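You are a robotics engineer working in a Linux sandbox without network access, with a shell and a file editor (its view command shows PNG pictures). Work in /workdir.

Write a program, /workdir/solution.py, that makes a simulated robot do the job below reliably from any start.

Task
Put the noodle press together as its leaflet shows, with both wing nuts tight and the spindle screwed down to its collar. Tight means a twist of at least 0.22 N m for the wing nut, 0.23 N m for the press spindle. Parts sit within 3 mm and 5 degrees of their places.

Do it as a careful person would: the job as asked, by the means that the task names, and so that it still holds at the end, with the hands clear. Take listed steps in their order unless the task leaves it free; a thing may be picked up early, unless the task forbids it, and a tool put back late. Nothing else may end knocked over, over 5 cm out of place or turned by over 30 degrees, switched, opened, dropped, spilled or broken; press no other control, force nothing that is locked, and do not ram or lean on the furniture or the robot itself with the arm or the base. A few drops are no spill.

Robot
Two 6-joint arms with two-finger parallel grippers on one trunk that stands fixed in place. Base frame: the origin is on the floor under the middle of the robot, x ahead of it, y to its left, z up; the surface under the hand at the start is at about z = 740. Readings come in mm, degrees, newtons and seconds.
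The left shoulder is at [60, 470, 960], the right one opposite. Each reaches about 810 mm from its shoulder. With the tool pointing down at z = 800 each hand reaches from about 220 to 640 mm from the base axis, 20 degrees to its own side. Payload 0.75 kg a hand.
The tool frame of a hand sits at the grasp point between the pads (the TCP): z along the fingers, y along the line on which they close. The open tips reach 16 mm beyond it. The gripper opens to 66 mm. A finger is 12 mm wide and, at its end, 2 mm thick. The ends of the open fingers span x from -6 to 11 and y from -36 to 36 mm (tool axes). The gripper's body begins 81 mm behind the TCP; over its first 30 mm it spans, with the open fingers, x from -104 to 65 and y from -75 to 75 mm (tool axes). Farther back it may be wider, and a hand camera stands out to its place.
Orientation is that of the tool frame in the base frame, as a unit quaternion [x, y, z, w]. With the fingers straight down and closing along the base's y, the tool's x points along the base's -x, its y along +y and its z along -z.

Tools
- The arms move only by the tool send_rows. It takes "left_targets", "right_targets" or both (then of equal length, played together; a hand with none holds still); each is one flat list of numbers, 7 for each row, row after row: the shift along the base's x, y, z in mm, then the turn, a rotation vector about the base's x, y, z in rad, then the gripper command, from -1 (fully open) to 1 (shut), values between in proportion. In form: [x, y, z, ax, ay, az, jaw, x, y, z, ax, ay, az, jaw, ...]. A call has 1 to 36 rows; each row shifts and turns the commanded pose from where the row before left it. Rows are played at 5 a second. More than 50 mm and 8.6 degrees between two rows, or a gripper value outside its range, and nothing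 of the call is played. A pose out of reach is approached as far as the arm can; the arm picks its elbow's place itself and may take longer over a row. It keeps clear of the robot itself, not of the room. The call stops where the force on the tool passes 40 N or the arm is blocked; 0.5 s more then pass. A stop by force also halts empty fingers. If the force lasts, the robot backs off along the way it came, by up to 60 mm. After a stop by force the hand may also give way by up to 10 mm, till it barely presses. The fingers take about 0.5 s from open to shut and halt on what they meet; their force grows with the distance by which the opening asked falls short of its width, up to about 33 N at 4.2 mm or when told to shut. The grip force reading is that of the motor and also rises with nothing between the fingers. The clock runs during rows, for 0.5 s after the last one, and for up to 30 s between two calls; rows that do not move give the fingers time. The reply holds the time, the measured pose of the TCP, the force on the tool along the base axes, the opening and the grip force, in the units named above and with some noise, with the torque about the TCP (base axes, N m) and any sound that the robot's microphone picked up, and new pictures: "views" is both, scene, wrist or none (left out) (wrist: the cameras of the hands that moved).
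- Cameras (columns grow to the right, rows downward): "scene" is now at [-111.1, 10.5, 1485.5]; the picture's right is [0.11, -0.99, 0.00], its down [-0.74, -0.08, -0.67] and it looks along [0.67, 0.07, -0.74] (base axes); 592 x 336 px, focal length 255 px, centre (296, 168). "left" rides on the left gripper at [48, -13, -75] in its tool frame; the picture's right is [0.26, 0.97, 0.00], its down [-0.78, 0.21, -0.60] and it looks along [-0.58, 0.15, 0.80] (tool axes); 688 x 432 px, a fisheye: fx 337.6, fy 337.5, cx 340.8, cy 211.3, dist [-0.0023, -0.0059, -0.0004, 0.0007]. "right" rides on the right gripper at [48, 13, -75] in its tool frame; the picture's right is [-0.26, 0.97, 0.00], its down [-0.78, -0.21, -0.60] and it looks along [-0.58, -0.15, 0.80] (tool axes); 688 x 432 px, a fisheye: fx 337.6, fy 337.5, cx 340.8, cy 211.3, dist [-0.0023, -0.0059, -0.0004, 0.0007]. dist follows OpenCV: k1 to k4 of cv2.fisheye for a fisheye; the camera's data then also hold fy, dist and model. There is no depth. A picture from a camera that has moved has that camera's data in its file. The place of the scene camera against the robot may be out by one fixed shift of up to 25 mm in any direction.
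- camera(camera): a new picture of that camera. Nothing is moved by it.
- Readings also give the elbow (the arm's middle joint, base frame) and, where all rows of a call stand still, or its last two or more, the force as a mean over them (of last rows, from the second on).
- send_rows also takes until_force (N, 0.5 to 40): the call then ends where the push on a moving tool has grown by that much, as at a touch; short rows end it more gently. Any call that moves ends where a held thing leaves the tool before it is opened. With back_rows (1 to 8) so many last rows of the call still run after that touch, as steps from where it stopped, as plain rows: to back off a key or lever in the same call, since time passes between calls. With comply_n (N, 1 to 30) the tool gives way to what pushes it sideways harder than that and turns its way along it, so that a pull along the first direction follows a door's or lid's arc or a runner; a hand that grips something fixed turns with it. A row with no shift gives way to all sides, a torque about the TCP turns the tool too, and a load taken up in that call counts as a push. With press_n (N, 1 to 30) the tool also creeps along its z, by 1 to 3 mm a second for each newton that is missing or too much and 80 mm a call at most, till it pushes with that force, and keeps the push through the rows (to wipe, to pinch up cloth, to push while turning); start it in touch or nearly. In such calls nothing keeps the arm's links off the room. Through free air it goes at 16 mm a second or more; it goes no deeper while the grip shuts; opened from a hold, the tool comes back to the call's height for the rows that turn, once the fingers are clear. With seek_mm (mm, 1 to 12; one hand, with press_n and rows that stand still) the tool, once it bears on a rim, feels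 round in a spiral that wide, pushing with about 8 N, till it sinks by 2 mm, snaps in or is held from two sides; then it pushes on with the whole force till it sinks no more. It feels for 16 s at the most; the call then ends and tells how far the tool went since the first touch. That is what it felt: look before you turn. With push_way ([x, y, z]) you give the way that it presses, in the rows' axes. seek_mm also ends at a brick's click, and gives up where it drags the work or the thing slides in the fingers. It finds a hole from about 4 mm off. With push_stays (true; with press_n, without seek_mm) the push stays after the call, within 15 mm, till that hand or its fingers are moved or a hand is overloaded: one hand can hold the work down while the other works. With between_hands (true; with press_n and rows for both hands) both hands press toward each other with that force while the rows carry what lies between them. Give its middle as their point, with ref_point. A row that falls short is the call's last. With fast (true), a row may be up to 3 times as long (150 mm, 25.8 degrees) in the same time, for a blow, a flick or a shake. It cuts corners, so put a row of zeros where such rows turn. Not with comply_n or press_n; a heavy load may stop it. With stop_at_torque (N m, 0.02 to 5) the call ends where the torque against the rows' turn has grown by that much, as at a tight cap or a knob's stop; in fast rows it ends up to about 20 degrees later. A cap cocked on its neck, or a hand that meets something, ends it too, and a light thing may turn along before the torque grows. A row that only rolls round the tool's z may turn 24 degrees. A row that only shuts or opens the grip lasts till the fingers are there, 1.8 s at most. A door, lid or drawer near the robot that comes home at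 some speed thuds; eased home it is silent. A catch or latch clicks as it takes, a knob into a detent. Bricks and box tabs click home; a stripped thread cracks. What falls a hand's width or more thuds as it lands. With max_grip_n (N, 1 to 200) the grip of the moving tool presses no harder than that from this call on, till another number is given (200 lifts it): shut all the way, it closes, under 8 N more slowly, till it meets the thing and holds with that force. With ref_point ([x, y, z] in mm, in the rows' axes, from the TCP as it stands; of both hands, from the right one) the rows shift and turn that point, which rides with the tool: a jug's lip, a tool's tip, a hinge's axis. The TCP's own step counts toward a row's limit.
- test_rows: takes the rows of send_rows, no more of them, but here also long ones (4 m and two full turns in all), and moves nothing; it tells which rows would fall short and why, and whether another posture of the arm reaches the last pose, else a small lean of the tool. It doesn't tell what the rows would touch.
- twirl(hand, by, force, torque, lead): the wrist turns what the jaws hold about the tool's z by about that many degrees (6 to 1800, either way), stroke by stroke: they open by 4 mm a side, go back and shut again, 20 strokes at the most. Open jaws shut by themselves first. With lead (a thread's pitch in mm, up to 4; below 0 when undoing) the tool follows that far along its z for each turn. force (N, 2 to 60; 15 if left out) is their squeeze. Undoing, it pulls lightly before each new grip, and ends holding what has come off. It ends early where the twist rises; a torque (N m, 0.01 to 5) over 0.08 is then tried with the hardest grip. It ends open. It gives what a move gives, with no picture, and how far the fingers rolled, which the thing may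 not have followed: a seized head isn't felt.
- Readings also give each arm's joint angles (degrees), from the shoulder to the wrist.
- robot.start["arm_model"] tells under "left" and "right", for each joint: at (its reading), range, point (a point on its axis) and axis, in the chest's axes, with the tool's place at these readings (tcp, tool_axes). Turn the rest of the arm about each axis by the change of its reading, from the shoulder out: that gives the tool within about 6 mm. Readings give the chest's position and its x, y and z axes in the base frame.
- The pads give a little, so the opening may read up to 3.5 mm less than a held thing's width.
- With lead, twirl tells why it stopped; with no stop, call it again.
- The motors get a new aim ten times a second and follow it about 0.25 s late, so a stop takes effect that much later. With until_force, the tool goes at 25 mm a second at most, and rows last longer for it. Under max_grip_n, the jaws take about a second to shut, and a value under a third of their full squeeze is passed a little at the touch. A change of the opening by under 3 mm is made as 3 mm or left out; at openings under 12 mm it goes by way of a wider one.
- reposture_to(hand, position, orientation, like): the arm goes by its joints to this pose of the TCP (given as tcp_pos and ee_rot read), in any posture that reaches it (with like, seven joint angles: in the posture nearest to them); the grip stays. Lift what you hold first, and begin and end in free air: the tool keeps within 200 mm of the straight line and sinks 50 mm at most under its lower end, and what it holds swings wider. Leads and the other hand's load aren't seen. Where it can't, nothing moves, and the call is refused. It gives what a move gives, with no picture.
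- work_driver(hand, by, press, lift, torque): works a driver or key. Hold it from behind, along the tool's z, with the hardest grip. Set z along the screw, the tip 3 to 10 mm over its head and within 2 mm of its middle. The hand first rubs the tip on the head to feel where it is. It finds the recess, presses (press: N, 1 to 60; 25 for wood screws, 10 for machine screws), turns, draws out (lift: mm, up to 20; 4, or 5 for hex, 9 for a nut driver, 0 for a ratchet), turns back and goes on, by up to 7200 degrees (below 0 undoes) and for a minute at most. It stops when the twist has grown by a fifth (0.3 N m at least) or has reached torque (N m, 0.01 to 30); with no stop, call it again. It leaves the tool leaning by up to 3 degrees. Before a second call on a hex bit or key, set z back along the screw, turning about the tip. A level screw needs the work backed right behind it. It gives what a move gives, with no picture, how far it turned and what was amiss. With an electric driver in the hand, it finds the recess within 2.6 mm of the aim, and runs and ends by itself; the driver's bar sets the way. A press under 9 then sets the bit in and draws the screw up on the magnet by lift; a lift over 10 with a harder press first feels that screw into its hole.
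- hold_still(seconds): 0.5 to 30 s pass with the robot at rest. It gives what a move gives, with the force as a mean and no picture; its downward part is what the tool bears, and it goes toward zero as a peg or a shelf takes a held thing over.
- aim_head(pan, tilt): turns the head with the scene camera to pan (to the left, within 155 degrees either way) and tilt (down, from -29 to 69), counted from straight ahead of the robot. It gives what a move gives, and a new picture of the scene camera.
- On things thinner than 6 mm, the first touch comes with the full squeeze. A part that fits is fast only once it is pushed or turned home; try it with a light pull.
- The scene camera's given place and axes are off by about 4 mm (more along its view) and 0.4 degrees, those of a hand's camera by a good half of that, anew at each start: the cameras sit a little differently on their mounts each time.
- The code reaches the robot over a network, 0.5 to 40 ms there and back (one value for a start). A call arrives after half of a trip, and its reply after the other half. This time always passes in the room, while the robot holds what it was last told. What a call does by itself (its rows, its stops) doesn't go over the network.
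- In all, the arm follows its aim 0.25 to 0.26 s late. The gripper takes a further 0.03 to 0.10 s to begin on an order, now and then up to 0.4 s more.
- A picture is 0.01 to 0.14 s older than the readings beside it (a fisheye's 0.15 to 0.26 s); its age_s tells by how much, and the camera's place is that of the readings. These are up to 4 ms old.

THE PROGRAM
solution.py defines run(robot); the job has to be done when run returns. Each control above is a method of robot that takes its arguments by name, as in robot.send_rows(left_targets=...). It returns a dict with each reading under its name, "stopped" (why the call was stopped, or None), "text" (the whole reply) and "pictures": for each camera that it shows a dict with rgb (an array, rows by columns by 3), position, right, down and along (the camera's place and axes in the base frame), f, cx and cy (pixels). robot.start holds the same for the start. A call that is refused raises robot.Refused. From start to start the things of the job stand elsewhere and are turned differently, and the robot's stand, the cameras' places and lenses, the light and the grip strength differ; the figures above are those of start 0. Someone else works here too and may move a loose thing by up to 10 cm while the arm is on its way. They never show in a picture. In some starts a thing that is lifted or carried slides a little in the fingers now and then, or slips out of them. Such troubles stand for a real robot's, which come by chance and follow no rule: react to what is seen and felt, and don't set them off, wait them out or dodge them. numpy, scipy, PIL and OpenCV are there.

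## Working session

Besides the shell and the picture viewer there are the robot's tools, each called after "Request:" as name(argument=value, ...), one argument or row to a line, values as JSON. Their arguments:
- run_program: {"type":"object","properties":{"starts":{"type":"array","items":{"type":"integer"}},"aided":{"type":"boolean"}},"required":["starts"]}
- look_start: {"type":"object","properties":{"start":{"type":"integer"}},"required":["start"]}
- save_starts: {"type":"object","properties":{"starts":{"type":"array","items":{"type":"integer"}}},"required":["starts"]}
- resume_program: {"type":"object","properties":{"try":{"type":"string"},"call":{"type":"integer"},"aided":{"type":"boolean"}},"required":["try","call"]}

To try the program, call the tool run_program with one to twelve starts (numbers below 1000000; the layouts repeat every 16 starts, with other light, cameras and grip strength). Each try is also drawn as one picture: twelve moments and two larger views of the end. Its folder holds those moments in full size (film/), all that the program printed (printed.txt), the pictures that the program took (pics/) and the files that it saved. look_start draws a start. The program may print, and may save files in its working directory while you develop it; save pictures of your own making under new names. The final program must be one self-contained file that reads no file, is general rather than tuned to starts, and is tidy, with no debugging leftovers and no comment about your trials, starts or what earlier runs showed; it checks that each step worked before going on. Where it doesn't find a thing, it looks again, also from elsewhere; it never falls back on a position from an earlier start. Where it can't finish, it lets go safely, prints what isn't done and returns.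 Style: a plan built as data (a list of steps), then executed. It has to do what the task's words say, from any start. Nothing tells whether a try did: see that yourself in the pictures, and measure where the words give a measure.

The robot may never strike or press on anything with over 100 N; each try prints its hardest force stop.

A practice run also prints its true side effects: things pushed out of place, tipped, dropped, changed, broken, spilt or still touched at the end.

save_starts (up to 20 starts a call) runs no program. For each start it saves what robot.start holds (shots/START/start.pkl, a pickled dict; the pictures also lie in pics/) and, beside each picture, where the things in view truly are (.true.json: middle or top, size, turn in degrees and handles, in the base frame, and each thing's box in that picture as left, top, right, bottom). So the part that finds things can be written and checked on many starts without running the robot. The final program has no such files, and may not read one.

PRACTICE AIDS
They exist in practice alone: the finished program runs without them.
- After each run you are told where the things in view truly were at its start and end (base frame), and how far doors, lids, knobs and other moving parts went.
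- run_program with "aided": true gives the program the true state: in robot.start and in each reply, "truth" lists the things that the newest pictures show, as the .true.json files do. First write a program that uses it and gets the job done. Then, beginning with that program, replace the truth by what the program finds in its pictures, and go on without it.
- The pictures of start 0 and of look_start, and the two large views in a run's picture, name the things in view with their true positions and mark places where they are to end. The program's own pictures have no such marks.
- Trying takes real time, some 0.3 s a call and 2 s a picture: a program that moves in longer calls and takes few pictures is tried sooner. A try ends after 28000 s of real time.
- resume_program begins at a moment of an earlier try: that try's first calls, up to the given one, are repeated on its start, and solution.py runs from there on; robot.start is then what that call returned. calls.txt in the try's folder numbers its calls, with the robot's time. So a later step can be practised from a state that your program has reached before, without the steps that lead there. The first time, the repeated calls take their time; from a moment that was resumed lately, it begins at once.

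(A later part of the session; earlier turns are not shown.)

```bash
cd /workdir && cat src/h_rig.py
```

```text
# -------------------------------------------------------- the robot, as a rig
FULL_OPENING = 66.0
STRAIGHT_DOWN = rot(Y, 180)


class Setback(Exception):
    """Something didn't go as planned; the step may be tried again."""


class Blocked(Setback):
    """There is no free way."""


class Lost(Setback):
    """A part isn't where it was believed to be."""


class Arm:
    """An arm's readings, and what it was last told.

    aim is where the joints would be if nothing held the hand back. They sag under the arm's weight, and friction
    leaves each of them short by its play; side (-1 to 1) is where in the play it stands. bias is what else is amiss.
    """
    PLAY = np.radians([0.29, 0.07, 0.37, 0.13, 0.06, 0.37])
    SWING = np.radians([0.7, 1.0, 0.8, 1.0, 0.8, 0.8])  # a turn that surely frees a joint
    MOST_BIAS = np.radians(3.0)
    STIFFNESS = np.array([43, 265, 227, 10, 37, 10.4])  # N m for each radian
    WEIGHT = np.array([0, 13.1, 7.3, 0, 0, 0])  # N at the wrist that the motors leave to each joint's stiffness

    def __init__(self, hand, reply):
        self.hand = hand
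        self.q = self.aim = read_joints(hand, reply)
        self.side, self.bias = np.zeros(6), np.zeros(6)
        self.opening, self.width = FULL_OPENING, reply[hand + "_gripper_width"]
        self.held, self.held_width = None, 0.0
        self.lens = View(reply["pictures"][hand])
        self.lens.pose = inv(forward(hand, self.q)) @ self.lens.pose
        self.mounts = [self.lens.pose]  # readings of the camera's pose in the tool frame
        self.asked = self.command()
        if np.linalg.norm(rotvec(self.asked[:3, :3] @ STRAIGHT_DOWN)) < 0.02:  # the rest of the lean is sag, too
            self.asked[:3, :3] = STRAIGHT_DOWN

    def sees(self, points):
        """Which points (in the tool frame) the camera has in view, past the open fingers."""
        flat, eye = points.reshape(-1, 3), self.lens.pose[:3, 3]
        free = np.isinf(self.lens.cast([(*body, 2.0) for body in hand_bodies(np.eye(4), FULL_OPENING)[1:]], unit(flat - eye))[0])
        return (free & self.lens.inside(self.lens.project(flat), 15)).reshape(points.shape[:-1])

    def give(self):
        """How far the joints sag at their aim, and how much play they have there."""
        tools = forward(self.hand, self.aim + 1e-4 * np.eye(7, 6))
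        tip, wrist = (10 * (z[:6] - z[6]) for z in (tools[:, 2, 3], tools[:, 2, 3] - TOOL * tools[:, 2, 2]))
        torque = self.WEIGHT * wrist + 0.8 * (tip - wrist) + 0.5 * bool(self.held) * tip
        return torque / self.STIFFNESS, self.PLAY + np.radians([0, 1.33, 0, 0, 0, 0]) * np.abs(wrist)

    def command(self):
        """The pose to ask for, so that the joints come to rest at their aim."""
        sag, play = self.give()
        return forward(self.hand, self.aim + self.bias + sag + play * self.side)

    def rows(self, path):
        """Rows that take the joints along a path of postures."""
        rows = []
        for q in path:
            moves = np.abs(q - self.aim) * LEVERS > 0.12
            self.side, self.aim = np.where(moves, np.sign(q - self.aim), self.side), np.where(moves, q, self.aim)
            step = difference(self.command(), self.asked)
            only_rolls = np.linalg.norm(step[:3]) < 0.1 and np.linalg.norm(np.cross(step[3:], self.asked[:3, 2])) < 3e-4
            parts = 1 + int(max(np.linalg.norm(step[:3]) / 49.5, np.degrees(np.linalg.norm(step[3:])) / (23.5 if only_rolls else 8.55)))
            step = np.r_[np.round(step[:3] / parts, 1), np.round(step[3:] / parts, 4)]  # no finer than the robot counts
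            self.asked = pose(self.asked[:3, 3] + parts * step[:3], Rotation.from_rotvec(parts * step[3:]).as_matrix() @ self.asked[:3, :3])
            rows += [[*step, 1 - 2 * self.opening / FULL_OPENING]] * parts
        return rows

    def stopped(self):
        """After a stop, rows count from the pose that keeps the tool where it is."""
        self.relax()
        self.asked = forward(self.hand, self.q + 0.76 * self.give()[0])

    def learn(self):
        """Puts what the joints fell short by, in free air, down to bias."""
        self.bias, self.aim = np.clip(self.bias + self.aim - self.q, -self.MOST_BIAS, self.MOST_BIAS), self.q

    def relax(self):
        """From the next row on, the arm stays where it is and pushes nowhere."""
        self.aim, self.side = self.q, np.zeros(6)


def eased(length, step):
    """Shares of a way that start and end slowly and are at most one step apart."""
    n = int(np.ceil(length / step)) + 2 * (length > 0.5 * step) + (length == 0)
    speeds = np.minimum(np.minimum(np.arange(1, n + 1), np.arange(n, 0, -1) ** 1.5), 3)
    return np.cumsum(speeds) / speeds.sum()


def between(A, B, shares):
    """Poses on the straight way from A to B."""
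    d = difference(B, A)
    return np.array([pose(A[:3, 3] + s * d[:3], Rotation.from_rotvec(s * d[3:]).as_matrix() @ A[:3, :3]) for s in shares])


class Rig:
    """Moves the arms, takes pictures, and keeps what is believed about the robot and the things around it."""

    def __init__(self, robot):
        self.robot, self.reply = robot, robot.start
        self.arms = {hand: Arm(hand, robot.start) for hand in HANDS}
        self.belief = Belief()
        self.keep_out = []  # (shape, pose) of spaces that the arms stay out of
        self.last_seen = {}  # for each part that is missing, a point near which it should be
        self.misses = []  # (hand, tool pose) of the grasps that failed

    def call(self, name, **arguments):
        self.reply = getattr(self.robot, name)(**arguments)
        for hand, arm in self.arms.items():
            q, arm.width = read_joints(hand, self.reply), self.reply[hand + "_gripper_width"]
            if np.abs(q - arm.q).max() > 1e-3:
                self.belief.moved(hand, np.linalg.norm(q - arm.q))
            arm.q = q
        return self.reply

    # Where things are.
    def tool(self, hand, x=None):
        return self.belief.tool(hand, self.arms[hand].q, x)

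    def where(self, name, x=None):
        carrier = self.belief.carrier(name)
        frame = np.eye(4) if carrier is None else self.tool(carrier, x) if carrier in HANDS else self.where(carrier, x)
        return frame @ self.belief.local(name, x)

    def grip(self, hand):
        """The held part's pose in the tool frame."""
        return self.belief.local(self.arms[hand].held)

    def bodies(self, but=()):
        return [(shape_of(name), self.where(name)) for name in self.belief.anchors if name not in but]

    def middle(self, name):
        return apply(self.where(name), shape_of(name).centre) if name in self.belief.anchors else self.last_seen[name]

    def inland(self, points):
        """How far points are inside the board's edges."""
        return np.min(KIT["board"].corners.max(0)[:2] - np.abs(apply(inv(self.where("board")), points)[:, :2]), 1)

    def lose(self, name):
        """Gives up the belief about where a part is."""
        self.last_seen[name] = self.middle(name)
        self.belief.anchors.pop(name, None)
        for arm in self.arms.values():
            if arm.held == name:
                arm.held = None

    def jolted(self, mm=0.7):
        """The press stands loose, so a push may have shifted it."""
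        self.belief.loosen("base", "pose", spread_of((mm, mm, 0), (0, 0, 0.45 * mm)))

    def arm_bodies(self, hand, q=None):
        arm = self.arms[hand]
        forearm, tool = self.belief.links(hand, arm.q if q is None else q)
        upper = pose(shoulder(hand), align(Z, forearm[:3, 3] - shoulder(hand)))
        return hand_bodies(tool, arm.width) + [(LINK, forearm), (LINK, upper)]

    def obstacles(self, hand):
        return self.keep_out + self.bodies([self.arms[hand].held]) + self.arm_bodies(other(hand))

    def clearance(self, hand, opening=None, bodies=None):
        """A function that tells the room which an arm, with what it holds, has in each of some postures."""
        arm, bodies = self.arms[hand], bodies or self.obstacles(hand)

        def room(q):
            forearms, tools = self.belief.links(hand, q)
            least = hand_clearance(forearms, tools, opening or (arm.width if arm.held else max(arm.opening, 1)), bodies).min(0)
            if arm.held:
                least = np.minimum(least, PART_CLOUDS[kind_of(arm.held)].clearance(tools @ self.grip(hand), bodies))
            return least

        return room

    # Moving.
    def send(self, hand, rows, **options):
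        """True if the rows were played to their end."""
        arm = self.arms[hand]
        for part in np.array_split(rows, (len(rows) + 35) // 36):
            reply = self.call("send_rows", **{hand + "_targets": part.ravel().tolist()}, **options)
            name, done = arm.held, not (reply["stopped"] or "out of reach" in reply["text"] or "press_n" in options)
            if not done:
                arm.stopped()
            if name and ("left the tool" in (reply["stopped"] or "") or arm.width < 0.4 * arm.held_width):
                arm.stopped()
                self.lose(name)
                raise Lost("the %s has slipped out of the fingers" % name)
            if not done:
                return False
        return True

    def play(self, hand, path, still=1, touching=False, **options):
        """Sends an arm along a path. True if it wasn't stopped. With touching, a lag is put down to contact."""
        arm = self.arms[hand]
        done = self.send(hand, arm.rows([*path] + [path[-1] if len(path) else arm.aim] * still), **options)
        if done and not touching and len(path):
            arm.learn()
        return done

    def travel(self, hand, goal, speed=40.0):
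        """Takes an arm to a posture, round all that is in the way. If it can be, a load stays low and over the board."""
        arm = self.arms[hand]
        ends, room = np.array([arm.aim, goal]), self.clearance(hand)
        room_at_ends, leeway_at_ends, places = room(ends) - 0.5, leeway(ends).min(1) - 0.12, forward(hand, ends)[:, :3, 3]

        def free(q):
            away = np.linalg.norm((q[:, None] - ends) * LEVERS, axis=2)
            needed = np.minimum((room_at_ends + 0.1 * away).min(1), ROOMY - 1)
            return (room(q) > needed) & (leeway(q).min(1) > np.minimum((leeway_at_ends + away / 500).min(1), 0))

        def safe(ceiling, margin, q):
            points = forward(hand, q)[:, :3, 3]
            inland = self.inland(places) - 15 + 0.6 * cdist(points[:, :2], places[:, :2])
            return free(q) & (points[:, 2] < ceiling) & (self.inland(points) > np.minimum(inland.min(1), margin))

        low, high = places[:, 2].max() + 20, max(*places[:, 2], 1040) + 60
        bounds = ((low, 70), (low, min(*self.inland(places) - 15, 35)), (high, 70)) if arm.held else ()
        for allowed in [partial(safe, *bound) for bound in bounds] + [free]:
            way = find_way(arm.aim, goal, allowed)
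            if way:
                break
        else:
            raise Blocked("no free way for the %s arm" % hand)
        path = []
        for a, b in zip(way, way[1:]):
            tools = forward(hand, np.linspace(a, b, 11))
            steps = np.array([difference(B, A) for A, B in zip(tools, tools[1:])])
            length = 10 * max(np.linalg.norm(steps[:, :3], axis=1).max(), 380 * np.linalg.norm(steps[:, 3:], axis=1).max())
            path += [a + s * (b - a) for s in eased(length, speed)]
        if not self.play(hand, path):
            raise Setback("the %s arm was stopped on its way" % hand)

    def reachable(self, hand, tool):
        """A tool pose, leant toward the shoulder if it would stretch the elbow: a straight arm can't be steered."""
        lean = rot(np.cross(shoulder(hand) - tool[:3, 3], tool[:3, 2]), 0.25)
        for _ in range(120):
            if np.degrees(self.belief.joints(hand, tool)[2]) > 27:
                break
            tool = pose(tool[:3, 3], lean @ tool[:3, :3])
        return tool

    def line(self, hand, goal, speed=15.0):
        """The path that takes the tool straight to a pose."""
        start, goal = self.belief.tool(hand, self.arms[hand].aim), self.reachable(hand, goal)
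        d = difference(goal, start)
        length = max(np.linalg.norm(d[:3]), 200 * np.linalg.norm(d[3:]))
        return self.belief.joints(hand, between(start, goal, eased(length, speed)))

    def glide(self, hand, goal, speed=15.0, **options):
        return self.play(hand, self.line(hand, goal, speed), **options)

    def settle(self, hand, goal, within=1.2, tries=5, back=Z):
        """Brings the tool to a pose in free air. Each try comes in the same way, so that friction errs alike."""
        arm, goal = self.arms[hand], self.reachable(hand, goal)
        q = self.belief.joints(hand, goal)
        away = self.belief.joints(hand, self.reachable(hand, shifted(goal, 12 * back))) - q
        away = np.where(away < 0, -1, 1) * np.maximum(np.abs(away), arm.SWING)
        for _ in range(tries):
            d = difference(goal, self.tool(hand))
            height = d[:3] @ back
            if np.linalg.norm(d[:3] - height * back) < within and abs(height) < 2 * within and np.linalg.norm(d[3:]) < within / 80:
                return True
            self.play(hand, [(arm.aim + q + away) / 2] + [q + share * away for share in (1, 1, 0.75, 0.5, 0.3, 0.15, 0.05, 0)])
        return False

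    def stir(self, hand, down, sideways, torque):
        """Pushes a part that is on its way in lightly down and to all sides in turn (N), and twists it to and fro (N m)."""
        arm = self.arms[hand]
        give = jacobian(hand, arm.q)[[0, 1, 2, 5]] / [[1000], [1000], [1000], [1]] / arm.STIFFNESS
        loads = [(sideways * np.cos(a), sideways * np.sin(a), -down, torque * np.sin(1.5 * a)) for a in np.arange(24) * np.pi / 6]
        self.play(hand, arm.q + np.array(loads + [(0, 0, -down, 0)]) @ give, touching=True)

    def swirl(self, hand, goal, radius=3.5):
        """Takes the tool round a pose in three ever smaller circles."""
        goal = self.reachable(hand, goal)
        spiral = np.linspace(radius, 0, 35)[:, None] * turns(2, np.arange(35) * np.pi / 6)[:, :, 0]
        self.play(hand, self.belief.joints(hand, np.array([shifted(goal, offset) for offset in spiral])))

    def anchor(self, hand):
        """In free air: sends the arm to the very pose that the rows are believed to count from. A stop leaves that in doubt."""
        asked = self.arms[hand].asked
        with suppress(self.robot.Refused):
            self.call("reposture_to", hand=hand, position=asked[:3, 3].tolist(), like=list(self.reply[hand + "_joint angles"]),
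                      orientation=Rotation.from_matrix(asked[:3, :3]).as_quat().tolist())

    def fingers(self, hand, opening, pushing=False, force=200):
        """Opens or shuts the fingers. Unless it is to go on pushing, the arm relaxes first."""
        arm = self.arms[hand]
        if not pushing:
            arm.relax()
        rows = arm.rows([arm.aim])
        arm.opening = float(np.clip(opening, 0, FULL_OPENING))
        if opening:  # a light grip has to stay light until it is open
            self.send(hand, rows + arm.rows([arm.aim] * 2))
            rows = []
        self.send(hand, rows + arm.rows([arm.aim] * 2), max_grip_n=force)

    # Looking.
    def picture(self, camera, reply=None):
        """A view whose camera(x) gives its camera's pose for a state x of the belief."""
        if reply is None and camera == "scene":
            reply = self.robot.camera(camera=camera)
        elif reply is None:
            self.play(camera, [], views="wrist")
            reply = self.reply
        view, belief = View(reply["pictures"][camera]), self.belief
        view.owner, view.found, view.missing = camera, {}, {}
        if camera == "scene":
            read = view.pose
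            view.camera = lambda x: read @ twist(belief.part(camera, "mount", x))
        else:
            q, mounts = self.arms[camera].q, self.arms[camera].mounts
            mounts.append(inv(forward(camera, q)) @ view.pose)
            mount = mounts[0] @ twist(np.mean([untwist(inv(mounts[0]) @ T) for T in mounts], 0))
            view.camera = lambda x: belief.tool(camera, q, x) @ mount @ twist(belief.part(camera, "mount", x))
        return self.place(view)

    def place(self, view):
        view.pose = view.camera(self.belief.x)
        view.blockers = [(shape, T, 2.5) for hand in HANDS for shape, T in self.arm_bodies(hand)
                         if hand != view.owner or shape in FINGERS.values()]
        return view

    def gauge(self, view):
        """Corrects the place of a hand's camera by the outline of its own, empty fingers."""
        hand = view.owner

        def measure(spread):
            fit = Fit([view], hand_bodies(self.tool(hand), self.arms[hand].width)[1:], self.tool(hand), spread).search()
            return fit if fit.share > 0.5 else None

        view.blockers = []
        fit = self.belief.observe(lambda x: inv(view.camera(x)) @ self.tool(hand, x), measure)
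        self.place(view)
        return fit

    def see(self, view, name, share=0.27):
        """Corrects the belief by what a view shows of a thing. True if that share of its edges showed."""
        shape, held = shape_of(name), self.belief.carrier(name) in HANDS
        needed = 25 if name in ("base", "board") else 5 if held and self.belief.carrier(name) != view.owner else 10

        def frame(x):
            return self.where(name, x) @ pose(shape.centre)

        def measure(spread):
            fit = (LoadFit if held else Fit)([view], [(shape, self.where(name))], frame(None), spread, self.bodies([name])).search()
            view.missing[name] = fit.expected > 80 and fit.share < 0.2
            return fit if fit.support > needed and fit.share > share and fit.z @ fit.z < 25 else None

        view.found[name] = self.belief.observe(lambda x: inv(view.camera(x)) @ frame(x), measure) is not None
        self.place(view)
        return view.found[name]

    def look(self, camera, *names):
        """Takes a picture, and corrects the belief by the base and by the named things in it."""
        view = self.picture(camera)
        self.see(view, "base")
        if view.missing["base"]:
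            self.refind_base(view)
        for name in names:
            self.see(view, name)
        return view

    def refind_base(self, view):
        """The base should show plainly in this view, and doesn't: looks for it farther and farther off."""
        for mm in (8, 20, 45):
            self.jolted(mm)
            if self.see(view, "base"):
                break
        raise Setback("the press has shifted")


def other(hand):
    return HANDS[1 - HANDS.index(hand)]
```

```bash
cd /workdir && cat src/k_move.py
```

```text
# ---------------------------------------------------- taking and setting down
def resting_spread(mm, degrees):
    """How far off a part that rests on the bench may be."""
    return spread_of((mm, mm, 0.4), (0.4, 0.4, degrees))


def headroom(name, part, tool):
    """How far a tool has to rise for its fingertips to be over the part."""
    return apply(part, shape_of(name).corners)[:, 2].max() - apply(tool, PAD)[2] + 15


def rise_by(rig, hand, height):
    rig.arms[hand].relax()
    return rig.glide(hand, shifted(rig.tool(hand), height * Z), 10.0)


def push_down(rig, hand, depth):
    """Sends a hand further down in steps. If it meets something, it is left bearing lightly on that, so that the fingers can slide."""
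    start, height, free = rig.belief.tool(hand, rig.arms[hand].aim), rig.tool(hand)[2, 3], rig.reply[hand + "_contact_force"][2]
    for down in np.linspace(0, depth, 1 + int(np.ceil(depth / 5)))[1:]:
        rig.glide(hand, shifted(start, -down * Z), 3.0, still=3, touching=True)
        push = rig.reply[hand + "_contact_force"][2] - free
        if push > 6:
            break
    if push > 3.5:
        down -= np.clip(down + rig.tool(hand)[2, 3] - height, 0, down) * (1 - 2.5 / push)
        path = rig.belief.joints(hand, np.array([shifted(start, (rise - down) * Z) for rise in (3, 3, 1.5, 0)]))
        rig.play(hand, path, still=3, touching=True)


def descend(rig, hand, goal):
    """Lowers a hand to a pose. If friction leaves it short, it is sent further, for as long as it follows."""
    rig.glide(hand, goal, 6.0, still=3, touching=True)
    before, short = np.inf, rig.tool(hand)[2, 3] - goal[2, 3]
    while 2.5 < short < before - 1:
        push_down(rig, hand, min(short, 5))
        before, short = short, rig.tool(hand)[2, 3] - goal[2, 3]


def shut_on(rig, plan):
    """Shuts the fingers. True if they hold the part as planned.

    A nut is held lightly, and a little harder only if its wings or its hub lie square between the pads: else it would shoot out.
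    """
    arm, width, fits = rig.arms[plan.hand], plan.grasp["width"], plan.grasp["fits"]
    if kind_of(plan.name) != "nut":
        rig.fingers(plan.hand, 0, pushing=not fits)
    else:
        rig.fingers(plan.hand, 0, pushing=fits, force=6)
        if fits and arm.width < width - 0.5:
            return False
        if fits or arm.width < 17:
            rig.fingers(plan.hand, 0, pushing=fits, force=12)
    return abs(arm.width - width) < 5 if fits else arm.width > 1.5


def take(rig, plan):
    """Grips a part as planned."""
    name, hand, arm, sink = plan.name, plan.hand, rig.arms[plan.hand], handling(plan.name).sink
    held = inv(rig.where(name)) @ plan.start @ plan.grasp["tool"]

    def target(rise):
        return shifted(rig.where(name) @ held, rise * Z)

    def refind():  # a long part that has been pushed along its length still shows many of its edges
        return rig.see(rig.look(hand, "board"), name, share=0.48 if handling(name).span else 0.27)

    above = headroom(name, rig.where(name), target(0))
    arm.opening = plan.grasp["opening"]
    go(rig, hand, target(above + 30), [target(0)])
    rig.belief.loosen(name, "pose", resting_spread(3, 4))
    seen, lead = refind(), np.zeros(3)
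    for _ in range(3):
        rig.glide(hand, target(above + 2))
        if not (refind() or seen):
            raise Lost("the %s is not where it was" % name)
        rig.settle(hand, target(above - 3), 1.5, 4)
        descend(rig, hand, shifted(target(1 + sink / 3), lead))
        off = difference(rig.tool(hand), target(1 + sink / 3))[:3]
        if np.linalg.norm((off * [1, 1, 0.5]) @ target(0)[:3, :3] * [1, 0.6, 1]) < 2.5:
            break
        seen, lead = False, lead - np.clip(off, -4, 4) * [0.6, 0.6, 0]
        rig.belief.loosen(name, "pose", resting_spread(2, 3))
    if sink:
        push_down(rig, hand, 1 + 4 * sink / 3)
    if not shut_on(rig, plan):
        rig.misses.append((hand, target(0)))
        rig.fingers(hand, plan.grasp["opening"])
        rise_by(rig, hand, above + 20)
        raise Lost("the fingers missed the " + name)
    grip = inv(rig.tool(hand)) @ rig.where(name) @ held @ inv(plan.grasp["tool"])
    off = untwist(pose(-PAD) @ grip @ plan.grasp["tool"] @ pose(PAD)) * [1, 0, 1, 0, 1, 0]
    arm.held, arm.held_width = name, arm.width
    rig.belief.put(name, hand, pose(PAD) @ twist(off) @ pose(-PAD) @ inv(plan.grasp["tool"]),
                   spread_of((1.5, 0.4, 1.5), (4, 4, 4) if kind_of(name) == "nut" else (2, 4, 2)), PAD)


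def pick_up(rig, plan):
    """Takes a part and lifts it. An outstretched arm sags so far under a heavy one that it has to be sent up twice."""
    name, hand, lift = plan.name, plan.hand, lift_for(rig, plan.name)
    take(rig, plan)
    height = rig.tool(hand)[2, 3]
    rise_by(rig, hand, lift + 5)
    if rig.tool(hand)[2, 3] < height + lift / 2 and rig.reply[hand + "_contact_force"][2] > -18:
        rise_by(rig, hand, height + lift + 5 - rig.tool(hand)[2, 3])
    if rig.tool(hand)[2, 3] < height + lift / 3:
        let_go(rig, plan, None, rig.where(name), resting_spread(4, 8))
        raise Setback("the %s doesn't come free" % name)


def check_grip(rig, hand, *names):
    """Looks at the part in a hand, which may have slid in the fingers. True if it was seen."""
    name = rig.arms[hand].held
    before = rig.belief.part(name, "pose").copy()
    rig.belief.loosen(name, "pose", spread_of((1, 0.1, 1), (0.5, 2, 0.5)))
    view = rig.look(hand, name, *names)
    if not view.found[name]:
        rig.belief.loosen(name, "pose", spread_of((6, 1, 6), (4, 14, 4)))
        rig.see(view, name)
    slid = rig.belief.part(name, "pose") - before
    rig.belief.loosen(name, "pose", 0.6 * slid[:, None])  # from so near, one view may mislead
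    return view.found[name]


def grasp_of(rig, hand):
    """The grasp that a hand really has, as an array of one."""
    tool, width = inv(rig.grip(hand)), rig.arms[hand].width
    return np.array([(tool, tool, 0, width, min(width + 14, FULL_OPENING), True)], GRASP)


def let_go(rig, plan, carrier, T, spread):
    """Opens the fingers and lifts them off the part, which is then believed to be at T on the carrier."""
    hand, arm = plan.hand, rig.arms[plan.hand]
    above = headroom(plan.name, rig.where(plan.name), rig.tool(hand))
    arm.held = None
    rig.belief.put(plan.name, carrier, T, spread)
    rig.fingers(hand, arm.width + 13)
    rise_by(rig, hand, max(above, plan.retreat) + 10)


def set_down(rig, plan):
    """Puts the held part down at its stop-over."""
    name, hand = plan.name, plan.hand
    tool = plan.end @ plan.grasp["tool"]
    go(rig, hand, shifted(tool, 40 * Z), [tool], 30.0)
    check_grip(rig, hand, "board")
    level = plan.end @ inv(rig.grip(hand))
    if np.isfinite(strain(rig.belief.joints(hand, level))) and angle_between(level[:3, 2], tool[:3, 2]) < 15:
        tool = level
    tips = [(PAD[0], side * rig.arms[hand].width / 2, 16) for side in (1, -1)]
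    tool = shifted(tool, (BOARD_TOP - apply(tool, np.vstack([apply(rig.grip(hand), shape_of(name).corners), tips]))[:, 2].min()) * Z)
    rig.glide(hand, shifted(tool, 10 * Z), 10.0, touching=True)
    rig.glide(hand, shifted(tool, -3 * Z), 3.0, touching=True)
    let_go(rig, plan, None, plan.end, resting_spread(4, 8))


def put_away(rig, hand):
    """Puts down what a hand holds, wherever that is easiest: so that it rests steadily, or else as it hangs."""
    name, grasp, plans = rig.arms[hand].held, grasp_of(rig, hand), []
    lowest = max(apply(rig.grip(hand), shape_of(name).corners)[:, 2].max(), 17)
    for rests, steady in stop_overs(rig, name):
        alike = (rests[:, None] @ handling(name).likes).reshape(-1, 4, 4)
        hanging = pose(np.r_[apply(rests[0], shape_of(name).centre)[:2], BOARD_TOP + lowest], STRAIGHT_DOWN) @ spins(12) @ rig.grip(hand)
        for ends, extra in ((alike, 0 if steady else 3), (hanging, 4)):
            costs = ease(rig, hand, pose(6 * Z) @ ends, grasp, (40, 0), rig.keep_out + rig.bodies([name]))[-1, :, 0]
            plans.append(Carry(costs.min() + extra, name, hand, None, grasp[0], ends[costs.argmin()]))
    plans = [plan for plan in plans if np.isfinite(plan.cost)]
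    if not plans:
        raise Setback("there is no place to put the %s down" % name)
    set_down(rig, min(plans, key=lambda plan: plan.cost))


# -------------------------------------------------------------------- fitting
LEDGE = 192.0  # where the rods widen, under their threads
SUPPORTS = {"die": "cradle", "barrel": "die", "piston": "barrel", "spindle": "bar"}
THREADED = ("nut", "spindle")


def off_axis(rig):
    """The barrel's shift from the axis of the press."""
    return (rig.middle("barrel") - seat_of(rig, "barrel")[:3, 3]) * [1, 1, 0]


class Fitting:
    """Brings a held part to its seat, while the other hand looks on."""

    def __init__(self, rig, plan):
        self.rig, self.plan, self.name, self.hand = rig, plan, plan.name, plan.hand
        self.how = handling(plan.name)
        self.support = SUPPORTS.get(kind_of(plan.name), "base")
        self.seen = [self.name] + [self.support] * (self.support != "base")
        self.end = inv(rig.where("base")) @ plan.end
        self.onlooker = other(plan.hand)

    def seat(self, x=None):
        """The seat, centred on what bears the part."""
        base = self.rig.where("base", x)
        off = apply(inv(base) @ self.rig.where(self.support, x), shape_of(self.support).centre) * [1, 1, 0]
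        return base @ shifted(self.end, off)

    def target(self, rise):
        return shifted(self.seat(), rise * Z) @ inv(self.rig.grip(self.hand))

    def offset(self, x=None):
        return inv(self.seat(x)) @ self.rig.where(self.name, x)

    def rise(self):
        return self.offset()[2, 3]

    def beside(self):
        """How far the part, or an end of it, is off its way in."""
        off = self.offset()
        return np.hypot(*off[:2, 3]) + abs(rotvec(off)[2]) * self.how.span

    def doubt(self):
        """How unsure it is how the part lies over its seat: in mm, and in which direction."""
        covariance = self.rig.belief.doubt(self.offset)
        sizes, axes = np.linalg.eigh(covariance[:2, :2] + np.diag([covariance[5, 5] * self.how.span ** 2, 0]))
        return np.sqrt(sizes[1]), self.rig.where(self.name)[:3, :2] @ axes[:, 1]

    def hover(self):
        """Holds the part over its seat for both hands to look at. If it has slid far in the fingers, the way in is planned anew."""
        rig, hand, plan = self.rig, self.hand, self.plan
        go(rig, hand, self.target(self.how.entry + 18), [self.target(plan.fall)], 30.0)
        if not check_grip(rig, hand, *self.seen[1:]):
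            raise Setback("the %s has slid in the fingers" % self.name)
        self.survey()
        slid, start = untwist(rig.grip(hand) @ plan.grasp["tool"]), self.target(self.how.entry)
        askew = angle_between(rig.reachable(hand, start)[:3, 2], start[:3, 2])
        if np.linalg.norm(slid[:3]) > 9 or np.degrees(np.linalg.norm(slid[3:])) > 12 or askew > 3:
            plan.grasp = grasp_of(rig, hand)[0]
            falls, ends, costs = putting_costs(rig, hand, self.name, plan.grasp[None], rig.keep_out + rig.bodies([self.name]))
            if not np.isfinite(costs.min()):
                raise Setback("the %s can't be fitted as it is held now" % self.name)
            f, e, _ = np.unravel_index(costs.argmin(), costs.shape)
            plan.fall, self.end = falls[f], inv(rig.where("base")) @ ends[e]
            self.hover()

    def survey(self):
        """Has the other hand look at part and seat, each time across the direction that is least sure."""
        rig = self.rig
        way = rig.belief.joints(self.hand, np.array([self.target(rise) for rise in np.linspace(self.plan.fall, self.how.entry + 35, 5)]))
        avoid = [body for q in way for body in rig.arm_bodies(self.hand, q)]
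        point, direction = self.seat()[:3, 3] + (self.how.entry + 6) * Z, self.doubt()[1]
        if kind_of(self.name) == "nut":  # a finger could hide all of it
            point = apply(rig.where(self.name), 5 * Z)
        for _ in range(3):
            posture = vantage(rig, self.onlooker, point, self.how.elevations[0], 130 + self.how.span / 2, direction, self.seen, avoid=avoid)
            view = self.refind(look_from(rig, self.onlooker, posture, *self.seen))
            size, direction = self.doubt() if view.found[self.name] else (np.inf, point - view.pose[:3, 3])
            if size < 0.5:
                break

    def refind(self, view):
        """If the part isn't where it should be in a view, looks whether it shows plainly farther off."""
        belief = self.rig.belief
        if not view.found[self.name]:
            doubts = belief.P.copy()
            belief.loosen(self.name, "pose", spread_of((4, 3, 4), (3, 10, 3)))
            if not self.rig.see(view, self.name, share=0.5):
                belief.P = doubts
        return view

    def line_up(self):
        for _ in range(3):
            self.rig.settle(self.hand, self.target(self.how.entry + 5), 0.8, 4)
            self.refind(self.rig.look(self.onlooker, *self.seen))
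            if self.beside() < 1.1:
                break

    def watch(self):
        """Looks at the part after a push, which may have moved it in the fingers."""
        self.rig.belief.loosen(self.name, "pose", spread_of((0.7, 0.1, 0.7), (0.5, 2, 0.5)))
        self.rig.jolted(0.4)
        self.refind(self.rig.look(self.onlooker, *self.seen))

    def enter(self, feeling):
        """Tries to start the part into its seat, straight or by feeling round for it. True if it went in, at both ends."""
        rig, hand, how = self.rig, self.hand, self.how
        if feeling:
            rig.send(hand, rig.arms[hand].rows([rig.arms[hand].aim] * 2), press_n=2, seek_mm=4, push_way=[0, 0, -1])
        else:
            rig.glide(hand, self.target(how.entry - how.start), 3.0, touching=True)
        self.watch()
        return self.rise() + how.span * abs(self.offset()[2, 1]) < how.entry - (2 if how.span else 4)

    def lower(self):
        """Slides the part down to where it is let go: in short steps, so that a catch isn't forced but stirred free.

        False if the part has come off its way.
        """
        rig, hand, fall, catches = self.rig, self.hand, self.plan.fall, 0
        ledge = LEDGE - self.end[2, 3] if self.support == "base" else -np.inf
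        enough = fall + (6 if fall else 2.5)
        while self.rise() > enough and catches < 8:
            near_ledge = -8 < self.rise() - ledge < 10
            rise = max(self.rise() - (6 if near_ledge else 18), fall - 3, ledge - 4 if self.rise() > ledge + 2 else -np.inf)
            if not rig.glide(hand, self.target(rise), 5.0, touching=True):
                break
            if self.rise() > max(rise + (2.5 if near_ledge or rise < 0 else 6), enough):
                catches += 1
                if self.how.span or catches % 3 == 0:
                    self.watch()
                    if self.beside() > 12:
                        return False
                    if not self.how.span or angle_between(self.offset()[:3, 2], Z) > 2.5:
                        rig.glide(hand, self.target(self.rise()), 3.0, touching=True)
                rig.stir(hand, 3, min(1 + catches, 4), self.how.span / 700)
        return True

    def centre(self):
        """Swirls the part round the press's axis. That draws all that lies loose under it to the middle of its play."""
        rig = self.rig
        for _ in range(3):
            rig.swirl(self.hand, shifted(rig.where("base") @ self.end, (self.plan.fall + 1) * Z) @ inv(rig.grip(self.hand)))
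            rig.belief.put(self.support, "base", pose(SEATS[self.support]), resting_spread(1, 0.3))
            rig.look(self.onlooker, "barrel")
            if np.linalg.norm(off_axis(rig)) < 0.9:
                break

    def run(self):
        rig = self.rig
        for attempt in range(6):
            self.hover()
            self.line_up()
            if self.enter(feeling=attempt % 3 == 2) and self.lower():
                break
            rig.glide(self.hand, self.target(self.how.entry + 18), 8.0)
        else:
            raise Setback("the %s won't go in" % self.name)
        if self.name in ("barrel", "piston"):
            self.centre()
        rig.jolted()
        let_go(rig, self.plan, "base", inv(rig.where("base")) @ self.seat(), self.how.play)


def accept_if_seated(rig, name, T):
    """True if a part that was seen at T sits in its seat; the belief then has it on the press."""
    how, offset = handling(name), inv(seat_of(rig, name)) @ T
    beside = np.hypot(*offset[:2, 3]) + how.span * abs(offset[0, 1])
    if beside > 6 or not -13 < offset[2, 3] < 4.5 or angle_between(offset[:3, 2], Z) > 6:
        return False
    level = pose(offset[:3, 3] * [0, 0, kind_of(name) in THREADED], rot(Z, yaw_of(offset[:3, 0])))
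    rig.belief.put(name, "base", pose(SEATS[name]) @ level, how.play)
    return True


def seen_in_seat(rig, name):
    """Looks along the way into a part's seat. True if it is all the way in. The belief has it where it was seen, or not at all."""
    how, shape, views = handling(name), shape_of(name), []
    point = apply(seat_of(rig, name), shape.centre)
    way_in = Shape().drum(25 + how.span, 0, how.entry + shape.corners[:, 2].max(), BLACK), seat_of(rig, name)
    rises, turned, spread = np.arange(0, how.entry + 10, 20), spins(1), spread_of((1.4, 1.4, 7), (2, 2, 0.5))
    if kind_of(name) in THREADED:
        turned, spread = spins(12)[:6], spread_of((1, 1, 7), (2, 2, 10))
    if name == "piston":  # part of the way down, the barrel's rim would pass for its top
        point, rises, spread = point + 25 * Z, np.r_[0, 42:80:7], spread_of((0.8, 0.8, 2.5), (2, 2, 0.5))
    for view in islice(views_of(rig, name, point, how.elevations[1], 130 + shape.radius, [way_in]), 2):
        if name in SUPPORTS:
            rig.see(view, SUPPORTS[name])
        views.append(view)
        seat, others = seat_of(rig, name), rig.bodies([name])
        best = max((fit_near(views, shape, shifted(seat @ spin, rise * Z), spread, others) for rise in rises for spin in turned), key=merit)
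        if best.share > how.shows and merit(best) > 2 and accept_if_seated(rig, name, best.pose):
            return True
    if best.share > how.shows + 0.06 and merit(best) > 10:
        rig.belief.put(name, None, best.pose, spread_of(1, 1))
    else:
        rig.lose(name)
    return False


def rake(rig, name):
    """Draws a part that can't be taken some way toward where it can."""
    ways = [way for hand in HANDS for way in strokes(rig, hand, name) if np.isfinite(way[0])]
    if not ways:
        raise Setback("there is no way to take the " + name)
    _, hand, tools = min(ways, key=lambda way: way[0])
    height = np.ptp(apply(rig.where(name), shape_of(name).corners)[:, 2])
    rig.arms[hand].opening = FULL_OPENING
    go(rig, hand, shifted(tools[0], (height + 10) * Z), tools)
    rig.look(hand, "board", name)
    rig.settle(hand, shifted(tools[0], height * Z), 1.5, 4)
    for tool in tools[[0, -1]]:
        rig.glide(hand, tool, 4.0, still=3, touching=True)
    rig.belief.put(name, None, shifted(rig.where(name), (tools[-1] - tools[0])[:3, 3] / 2), resting_spread(20, 30))
    rise_by(rig, hand, height + 15)


def carry(rig, plan):
    if not np.isfinite(plan.cost):
        return rake(rig, plan.name)
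    pick_up(rig, plan)
    if plan.fall is None:
        set_down(rig, plan)
    else:
        Fitting(rig, plan).run()


def fit(rig, name):
    """Brings a part to its seat, by way of stop-overs if need be, and sees that it sits there."""
    for _ in range(5):
        over_seat = np.linalg.norm((rig.middle(name) - seat_of(rig, name)[:3, 3])[:2]) < 30 and rig.middle(name)[2] > BOARD_TOP + 70
        if over_seat and seen_in_seat(rig, name):
            return
        locate(rig, name)
        if accept_if_seated(rig, name, rig.where(name)):
            return
        carry(rig, plan_carry(rig, name))
    raise Setback("the %s doesn't sit" % name)


def centre_stack(rig):
    """The die, the barrel and the piston each have play, which adds up: sees that they stand on the axis of the press."""
    how = handling("barrel")
    fit(rig, "barrel")
    for allowed in (1.3, 1.5, 1.7):
        rig.belief.loosen("barrel", "pose", resting_spread(2, 0.3))
        for view in islice(views_of(rig, "barrel", rig.middle("barrel"), 30, 150), 2):
            rig.see(view, "barrel")
        parts, plans = rig.where("barrel") @ spins(how.turns), []
        for hand in HANDS:
            costs = ease(rig, hand, parts, how.grasps, (60, 30, 0), rig.keep_out + rig.bodies(["barrel"]))[-1] + how.grasps["cost"]
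            p, k = np.unravel_index(costs.argmin(), costs.shape)
            plans.append(Carry(costs.min(), "barrel", hand, parts[p], how.grasps[k], parts[p], 0))
        plan = min(plans, key=lambda plan: plan.cost)
        if np.linalg.norm(off_axis(rig)) < allowed or not np.isfinite(plan.cost):
            return
        take(rig, plan)
        middle = shifted(rig.tool(plan.hand), Z - off_axis(rig))
        for _ in range(2):
            rig.swirl(plan.hand, middle)
        let_go(rig, plan, "base", pose(SEATS["barrel"]), how.play)


def fetch_early(rig):
    """Moves those parts to a free spot that the hands couldn't take well once the press has grown."""
    order = list(SEATS)
    for count, name in enumerate(order):
        if count and name not in ON_STAND:
            later = rig.keep_out + rig.bodies(order[:count + 1]) + [(shape_of(part), seat_of(rig, part)) for part in order[:count]]
            if easiest(rig, name, later) > easiest(rig, name, rig.keep_out + rig.bodies([name])) + STOP_OVER + 1:
                locate(rig, name)
                carry(rig, plan_carry(rig, name, later))


def easiest(rig, name, bodies):
    return min(costs.min() for costs in taking_costs(rig, name, bodies)[1].values())
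```

```bash
cd /workdir && cat src/l_wrench.py src/j_search.py
```

```text
# ------------------------------------------------------------------- screwing
class Wrench:
    """Screws a wing nut or the spindle down: the two fingers are the pins of a wrench, which the tool's roll turns.

    That also works with the tool leaning, as it must at the far end of the arm's reach.
    """
    # loose, firm: the height on the part, once it is down, at which the pins bear, and their opening: to run it down and to tighten it;
    # depth: how far their tips reach past that height; clear, back: the opening and the retreat that free them for the way back;
    # wings: the part's axis that they push on; pitch and travel: of the thread; step: degrees for each row
    KINDS = {"nut": dict(loose=(9, 24), firm=(3.5, 21), depth=1.5, clear=34, back=33, wings=0, pitch=1.25, travel=7, step=7.2),
             "spindle": dict(loose=(75, 42), firm=(73, 42), depth=20.5, clear=42, back=52, wings=1, pitch=1.5, travel=8.5, step=4)}
    END, SWEEP, LIMIT = 125, 250, 170  # rolls: where a stroke ends, how long it is, and how far the wrist may go
    TIGHT = 0.39  # N m over the twist that it runs with; some is lost between fingers and wings, and more as the tool leans

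    def __init__(self, rig, name):
        self.rig, self.name = rig, name
        self.__dict__.update(self.KINDS[kind_of(name)])
        self.running = []  # the twist at the end of each free stroke
        self.overshoot = 0.0  # how much deeper than asked the pins come to rest
        self.height = self.loose[0]
        cost, self.hand, self.lean = min(self.stances(), key=lambda stance: stance[0])
        if not np.isfinite(cost):
            raise Setback("the %s is out of reach" % name)
        self.arm = rig.arms[self.hand]

    def point(self):
        return apply(seat_of(self.rig, self.name), (self.height - self.travel) * Z)

    def to_go(self):
        """How far the part was still up when it was last seen."""
        return self.rig.where(self.name)[2, 3] - seat_of(self.rig, self.name)[2, 3] + self.travel

    def postures(self, hand, lean, back, rolls):
        q = self.rig.belief.joints(hand, pose(self.point(), lean) @ pose((self.depth - 16.3 - back) * Z))
        return np.array([np.r_[q[:5], np.radians(roll)] for roll in rolls])

    def stances(self):
        """(cost, hand, the tool's lean) for all ways to stand over the part."""
        rig, rolls = self.rig, np.linspace(-self.END, self.END, 11)
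        bodies = rig.keep_out + rig.bodies([self.name])
        for hand in HANDS:
            out = unit((self.point() - shoulder(hand)) * [1, 1, 0])
            for tilt in range(0, 40, 2):
                lean = rot(np.cross(out, Z), tilt) @ np.c_[-out, np.cross(Z, out), -Z]
                q = np.vstack([self.postures(hand, lean, back, rolls) for back in (0, self.back + 15)])
                room = hand_clearance(*rig.belief.links(hand, q), self.clear, bodies).min()
                yield strain(q).max() + (tilt / 15) ** 2 + np.exp(-max(room, -3) / 3), hand, lean

    def posture(self, roll, back=0.0):
        return self.postures(self.hand, self.lean, back, [roll])[0]

    def tool(self, roll, back=0.0):
        return self.rig.belief.tool(self.hand, self.posture(roll, back))

    def rolled(self):
        return np.degrees(self.arm.aim[5])

    def off(self):
        """How far the pins are from where they should be."""
        return self.rig.tool(self.hand)[:3, 3] - self.tool(self.rolled())[:3, 3]

    def centred(self):
        return np.hypot(*self.off()[:2]) < 8

    def twist(self):
        return -np.array(self.rig.reply[self.hand + "_wrist_torque"]) @ self.rig.tool(self.hand)[:3, 2]

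    def load(self):
        """The twist over and above that of the free strokes."""
        return self.twist() - np.clip(np.median(self.running or [0.15]), 0.08, 0.22)

    def roll(self, to, step, **options):
        rolls = np.linspace(self.rolled(), to, 1 + max(1, int(np.ceil(abs(to - self.rolled()) / step))))[1:]
        return self.rig.play(self.hand, [np.r_[self.arm.aim[:5], np.radians(roll)] for roll in rolls], touching=True, **options)

    def across(self):
        """The roll at which the fingers stand on either side of the part's wings."""
        wings = self.rig.where(self.name)[:3, self.wings]
        return min(range(-150, 30, 5), key=lambda roll: abs(self.tool(roll)[:3, 1] @ wings))

    def approach(self):
        rig, hand = self.rig, self.hand
        self.arm.opening, self.height = FULL_OPENING, self.loose[0]
        go(rig, hand, self.tool(self.across(), self.back + 15), [self.tool(roll) for roll in np.linspace(-self.END, self.END, 7)])
        rig.anchor(hand)
        rig.belief.loosen(self.name, "pose", spread_of((0.3, 0.3, 0.5), (0.3, 0.3, 10)))
        rig.look(hand, self.name)
        self.arm.opening = self.clear
        rig.settle(hand, self.tool(self.across(), self.back), 1.5, 3, -self.lean[:, 2])

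    def engage(self, height, opening):
        """Brings the pins down between the wings. True if they got there."""
        rig, arm, self.height = self.rig, self.arm, height
        for _ in range(2):  # a call ends early when the part is felt to leave the fingers
            if rig.glide(self.hand, self.tool(self.rolled(), self.overshoot), 12.0, touching=True):
                arm.side, arm.opening = np.zeros(6), opening
                if rig.play(self.hand, [], still=2):
                    return arm.width < opening + 2.5 and self.centred() and self.off()[2] < 9
        return False

    def slacken(self, roll):
        """Rolls with the pins clear of the hub, so that they can't take the part back with them."""
        if self.arm.opening < self.loose[1]:
            self.arm.opening = self.loose[1] + 1
            self.rig.play(self.hand, [])
        self.roll(max(roll, -self.LIMIT), 12)

    def release(self):
        """Takes the pins off the wings, and up."""
        self.slacken(self.rolled() - 24)
        self.arm.opening = self.clear
        for _ in range(3):
            if self.rig.glide(self.hand, self.tool(self.rolled(), self.back), 14.0, touching=True):
                break

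    def stroke(self):
        """Turns to the end of the stroke, in pieces so that a pin that catches can't drag the press. True if the part ran freely."""
        for roll in np.arange(self.END, self.rolled() + 20, -60)[::-1]:
            if not (self.roll(roll, self.step, stop_at_torque=0.16) and self.centred() and self.load() < 0.16):
                return False
        self.running.append(self.twist())
        return True

    def run_down(self):
        """Turns the part stroke by stroke. True if it stopped with the pins still on its wings."""
        for _ in range(int(2 * self.travel / self.pitch) + 6):
            engaged = self.engage(*self.loose)
            self.overshoot = np.clip(self.overshoot - 0.3 * self.off()[2], -4, 7)
            if not (engaged and self.stroke()):
                return engaged and self.centred()
            self.release()
            self.roll(self.END - self.SWEEP, 22)
            self.arm.bias[:5] += 0.3 * (self.arm.aim - self.arm.q)[:5]
        return False

    def tighten(self, contact):
        """Sets the pins deep, and turns on in small steps from about the roll where they meet the wings. True if the part became tight."""
        for _ in range(4):  # leaning pins climb up the wings, and are then set anew
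            self.slacken(contact - 18)
            if not self.engage(*self.firm):
                break
            deep, loads = self.off()[2], [0, 0]
            while self.off()[2] < deep + 4 and self.centred():
                self.roll(self.rolled() + (1 if loads[-1] > 0.15 else 2), 2)
                loads.append(self.load())
                if np.mean(loads[-2:]) > self.TIGHT * (1 + 0.6 * np.hypot(*self.lean[:2, 2])):
                    return True
                if self.rolled() > min(contact + (25 if max(loads[-2:]) < 0.1 else 70), self.LIMIT):
                    return False
            contact = self.rolled()
        return False

    def run(self):
        """True if the part became tight; False if the pins lost it on the way."""
        self.approach()
        tight = self.to_go() < 1.5 and self.engage(*self.loose) and self.tighten(self.across() + 45)
        if not tight:
            self.arm.opening = self.clear
            tight = self.run_down() and self.tighten(self.rolled())
        self.release()
        self.rig.glide(self.hand, self.tool(self.rolled(), self.back + 20), 12.0)
        self.rig.jolted()
        return tight


def screw(rig, name):
    """Puts a nut or the spindle on its thread, screws it tight, and sees that it is all the way down."""
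    fit(rig, name)
    wrench = Wrench(rig, name)
    for _ in range(8):
        if wrench.run():
            break
        fit(rig, name)
    else:
        raise Setback("the %s didn't become tight" % name)
    if not seen_in_seat(rig, name) or wrench.to_go() > 1.5:
        raise Setback("the %s is tight, but not down" % name)


# ------------------------------------------------------------ finding things
def yawed(turns, step, period=360):
    return [rot(Z, yaw) @ R for R in turns for yaw in np.arange(0, period, step)]


LIES = {  # the ways in which each kind of thing may lie
    "base": yawed([UPRIGHT], 10, 180), "rack": yawed([UPRIGHT], 10),
    "cradle": yawed([UPRIGHT, rot(Y, 90)], 10, 180), "bar": yawed([UPRIGHT, rot(Y, 90)], 10, 180),
    "die": [UPRIGHT, OVER] + yawed([rot(X, 22)], 45),
    "barrel": [UPRIGHT] + yawed([ON_SIDE], 15, 180), "piston": [UPRIGHT] + yawed([ON_SIDE], 15, 180),
    "sleeve": [UPRIGHT] + yawed([ON_SIDE], 12, 180), "spindle": yawed([rot(Y, 93)], 15) + yawed([UPRIGHT, OVER], 20, 180),
    "nut": yawed([UPRIGHT], 20, 180) + yawed([ON_SIDE @ rot(Z, roll) for roll in (-15, 15)], 20)}


def propped_lies(name):
    """The ways in which a part may lean on other things after a fall."""
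    rolls = range(0, 180, 36) if handling(name).turns == 2 else [0]
    return yawed([rot(X, tilt) @ rot(Z, roll) for tilt in range(20, 180, 24) for roll in rolls], 24)


def merit(fit):
    return fit.support - 0.3 * fit.expected


def sightings(view, shape, turns, level, floor, others, count=4):
    """The likeliest poses of a shape in a view, with their blur in mm. It lies on a floor at about this level."""
    eye, colour = view.pose[:3, 3], shape.colour
    scale = view.focal[0] / (1.2 * max(eye[2] - level, 100))
    blur = min((2, 4, 8), key=lambda b: abs(np.log(20 * b / (shape.radius * scale))))
    tile = min(30 * blur, 72)
    pixels = np.stack(np.meshgrid(*(np.arange(tile / 2, size + tile / 4, tile) for size in view.size)), -1).reshape(-1, 2)
    steps = np.linspace(-tile / 2, tile / 2, 1 + int(tile / 1.4 / blur))
    grid = np.stack(np.meshgrid(steps, steps), -1).reshape(-1, 2)
    found = []
    for pixel in pixels:
        rays = view.rays(np.vstack([pixel, pixel + grid]))
        if rays[:, 2].max() > -0.25:
            continue
        places = eye + rays * (level + shape.centre[2] / 2 - eye[2]) / rays[:, 2:]
        heights = floor(places[1:])
        usable = np.isfinite(heights) & view.inside(pixel + grid)
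        if colour in (RED, YELLOW):
            usable &= sample(view.patches(colour, 3 * blur), (pixel + grid)[None])[0] > 0.1
        if not usable.any():
            continue
        middle = np.r_[places[1:][usable, :2].mean(0), heights[usable].max()]
        moves = np.c_[places[1:, :2], heights][usable] - middle
        for R in turns:
            T = resting(shape, R, middle)
            edges = Edges(view, [(shape, T)], others, 1.5 * blur)
            if len(edges) > 8:
                shifts = np.tensordot(moves, edges.motion(pose(middle))[..., :3], (1, 2))
                score = (edges.coarse_scores(shifts, blur) - 0.2 * edges.weight.sum()) * blur
                found.append((score.max(), shifted(T, moves[score.argmax()])))
    chosen = []
    for _, T in sorted(found, key=lambda f: -f[0])[:20 * count]:
        near = [np.linalg.norm(apply(T, shape.centre) - apply(C, shape.centre)) < 0.5 * shape.radius for C in chosen]
        if sum(near) < 2 and len(chosen) < count:
            chosen.append(T)
    return [(T, blur / scale) for T in chosen]


def fit_near(views, shape, T, spread, others, tries=2):
    return Fit(views, [(shape, T)], pose(apply(T, shape.centre)), spread, others).search(tries)


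def gaps_to(bodies, points):
    return np.min([body.distance(apply(inv(T), points), hollow=True) for body, T in bodies] or [np.inf], 0)


def hunt(views, name, floors, others, askew=0.1, lies=None):
    """Fits of a thing that lies somewhere in the views, best first. With askew = 1 it may be propped up on something."""
    shape, fits = shape_of(name), []
    for view, floor in product(views, floors):
        for T, blur in sightings(view, shape, lies or LIES[kind_of(name)], *floor, others):
            spread = spread_of((blur + 3 * askew, blur + 3 * askew, 6 * askew), np.array([0, 0, 4]) + askew * min(12, 400 / shape.radius))
            fit = fit_near([view], shape, T, spread, others)
            if fit.share > 0.25 and np.mean(gaps_to(others, apply(fit.pose, shape.inner[:200])) < 1) < 0.5:
                fits.append(fit_near(views, shape, fit.pose, spread, others))
    return sorted(fits, key=merit, reverse=True)


def grounded(shape, T, supports):
    """A fitted pose, levelled if it nearly is, and let down (or up) onto what is just under it."""
    for axis in T[:3, :3].T:
        if np.hypot(*axis[:2]) * shape.radius < 2.5:
            T = about(apply(T, shape.centre), align(axis, np.sign(axis[2]) * Z)) @ T
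            break
    points = apply(T, shape.samples[shape.samples[:, 7] == 0, :3] if shape.solids[0][0] == "drum" else shape.corners)
    for rise in np.arange(-6, 8, 0.25):
        if gaps_to(supports, points + rise * Z).min() > 0:
            return shifted(T, rise * Z) if rise > -6 else T
    return T


def seat_mark(views, T):
    """How plainly the views show the round, bluish steel seat on top of a piston at T. Below 0, that end is seen to be bare."""
    circle, marks = spins(24)[:, :3, 0], []
    centres = np.array([[(x, y, 58)] for x in range(-4, 5) for y in range(-4, 5)])
    for view in views:
        to_eye = view.pose[:3, 3] - apply(T, 58 * Z)
        if unit(to_eye) @ T[:3, 2] > 0.45 and np.linalg.norm(to_eye) < 280 and view.inside(view.project(apply(T, 58 * Z)), 20):
            inner, outer = (sample(view.rgb, view.project(apply(T, centres + radius * circle))) for radius in (6, 9.5))
            step = np.median(np.log((outer + 5) / (inner + 5)), 1)
            mark = np.max(step[:, 0] - step[:, 2] + 0.3 * np.abs(step.mean(1))) - 0.028
            marks.append(max(mark, 0) if np.median(outer.max(-1)) > 240 else mark)  # glare may hide it
    return max(marks, default=0.0)
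```

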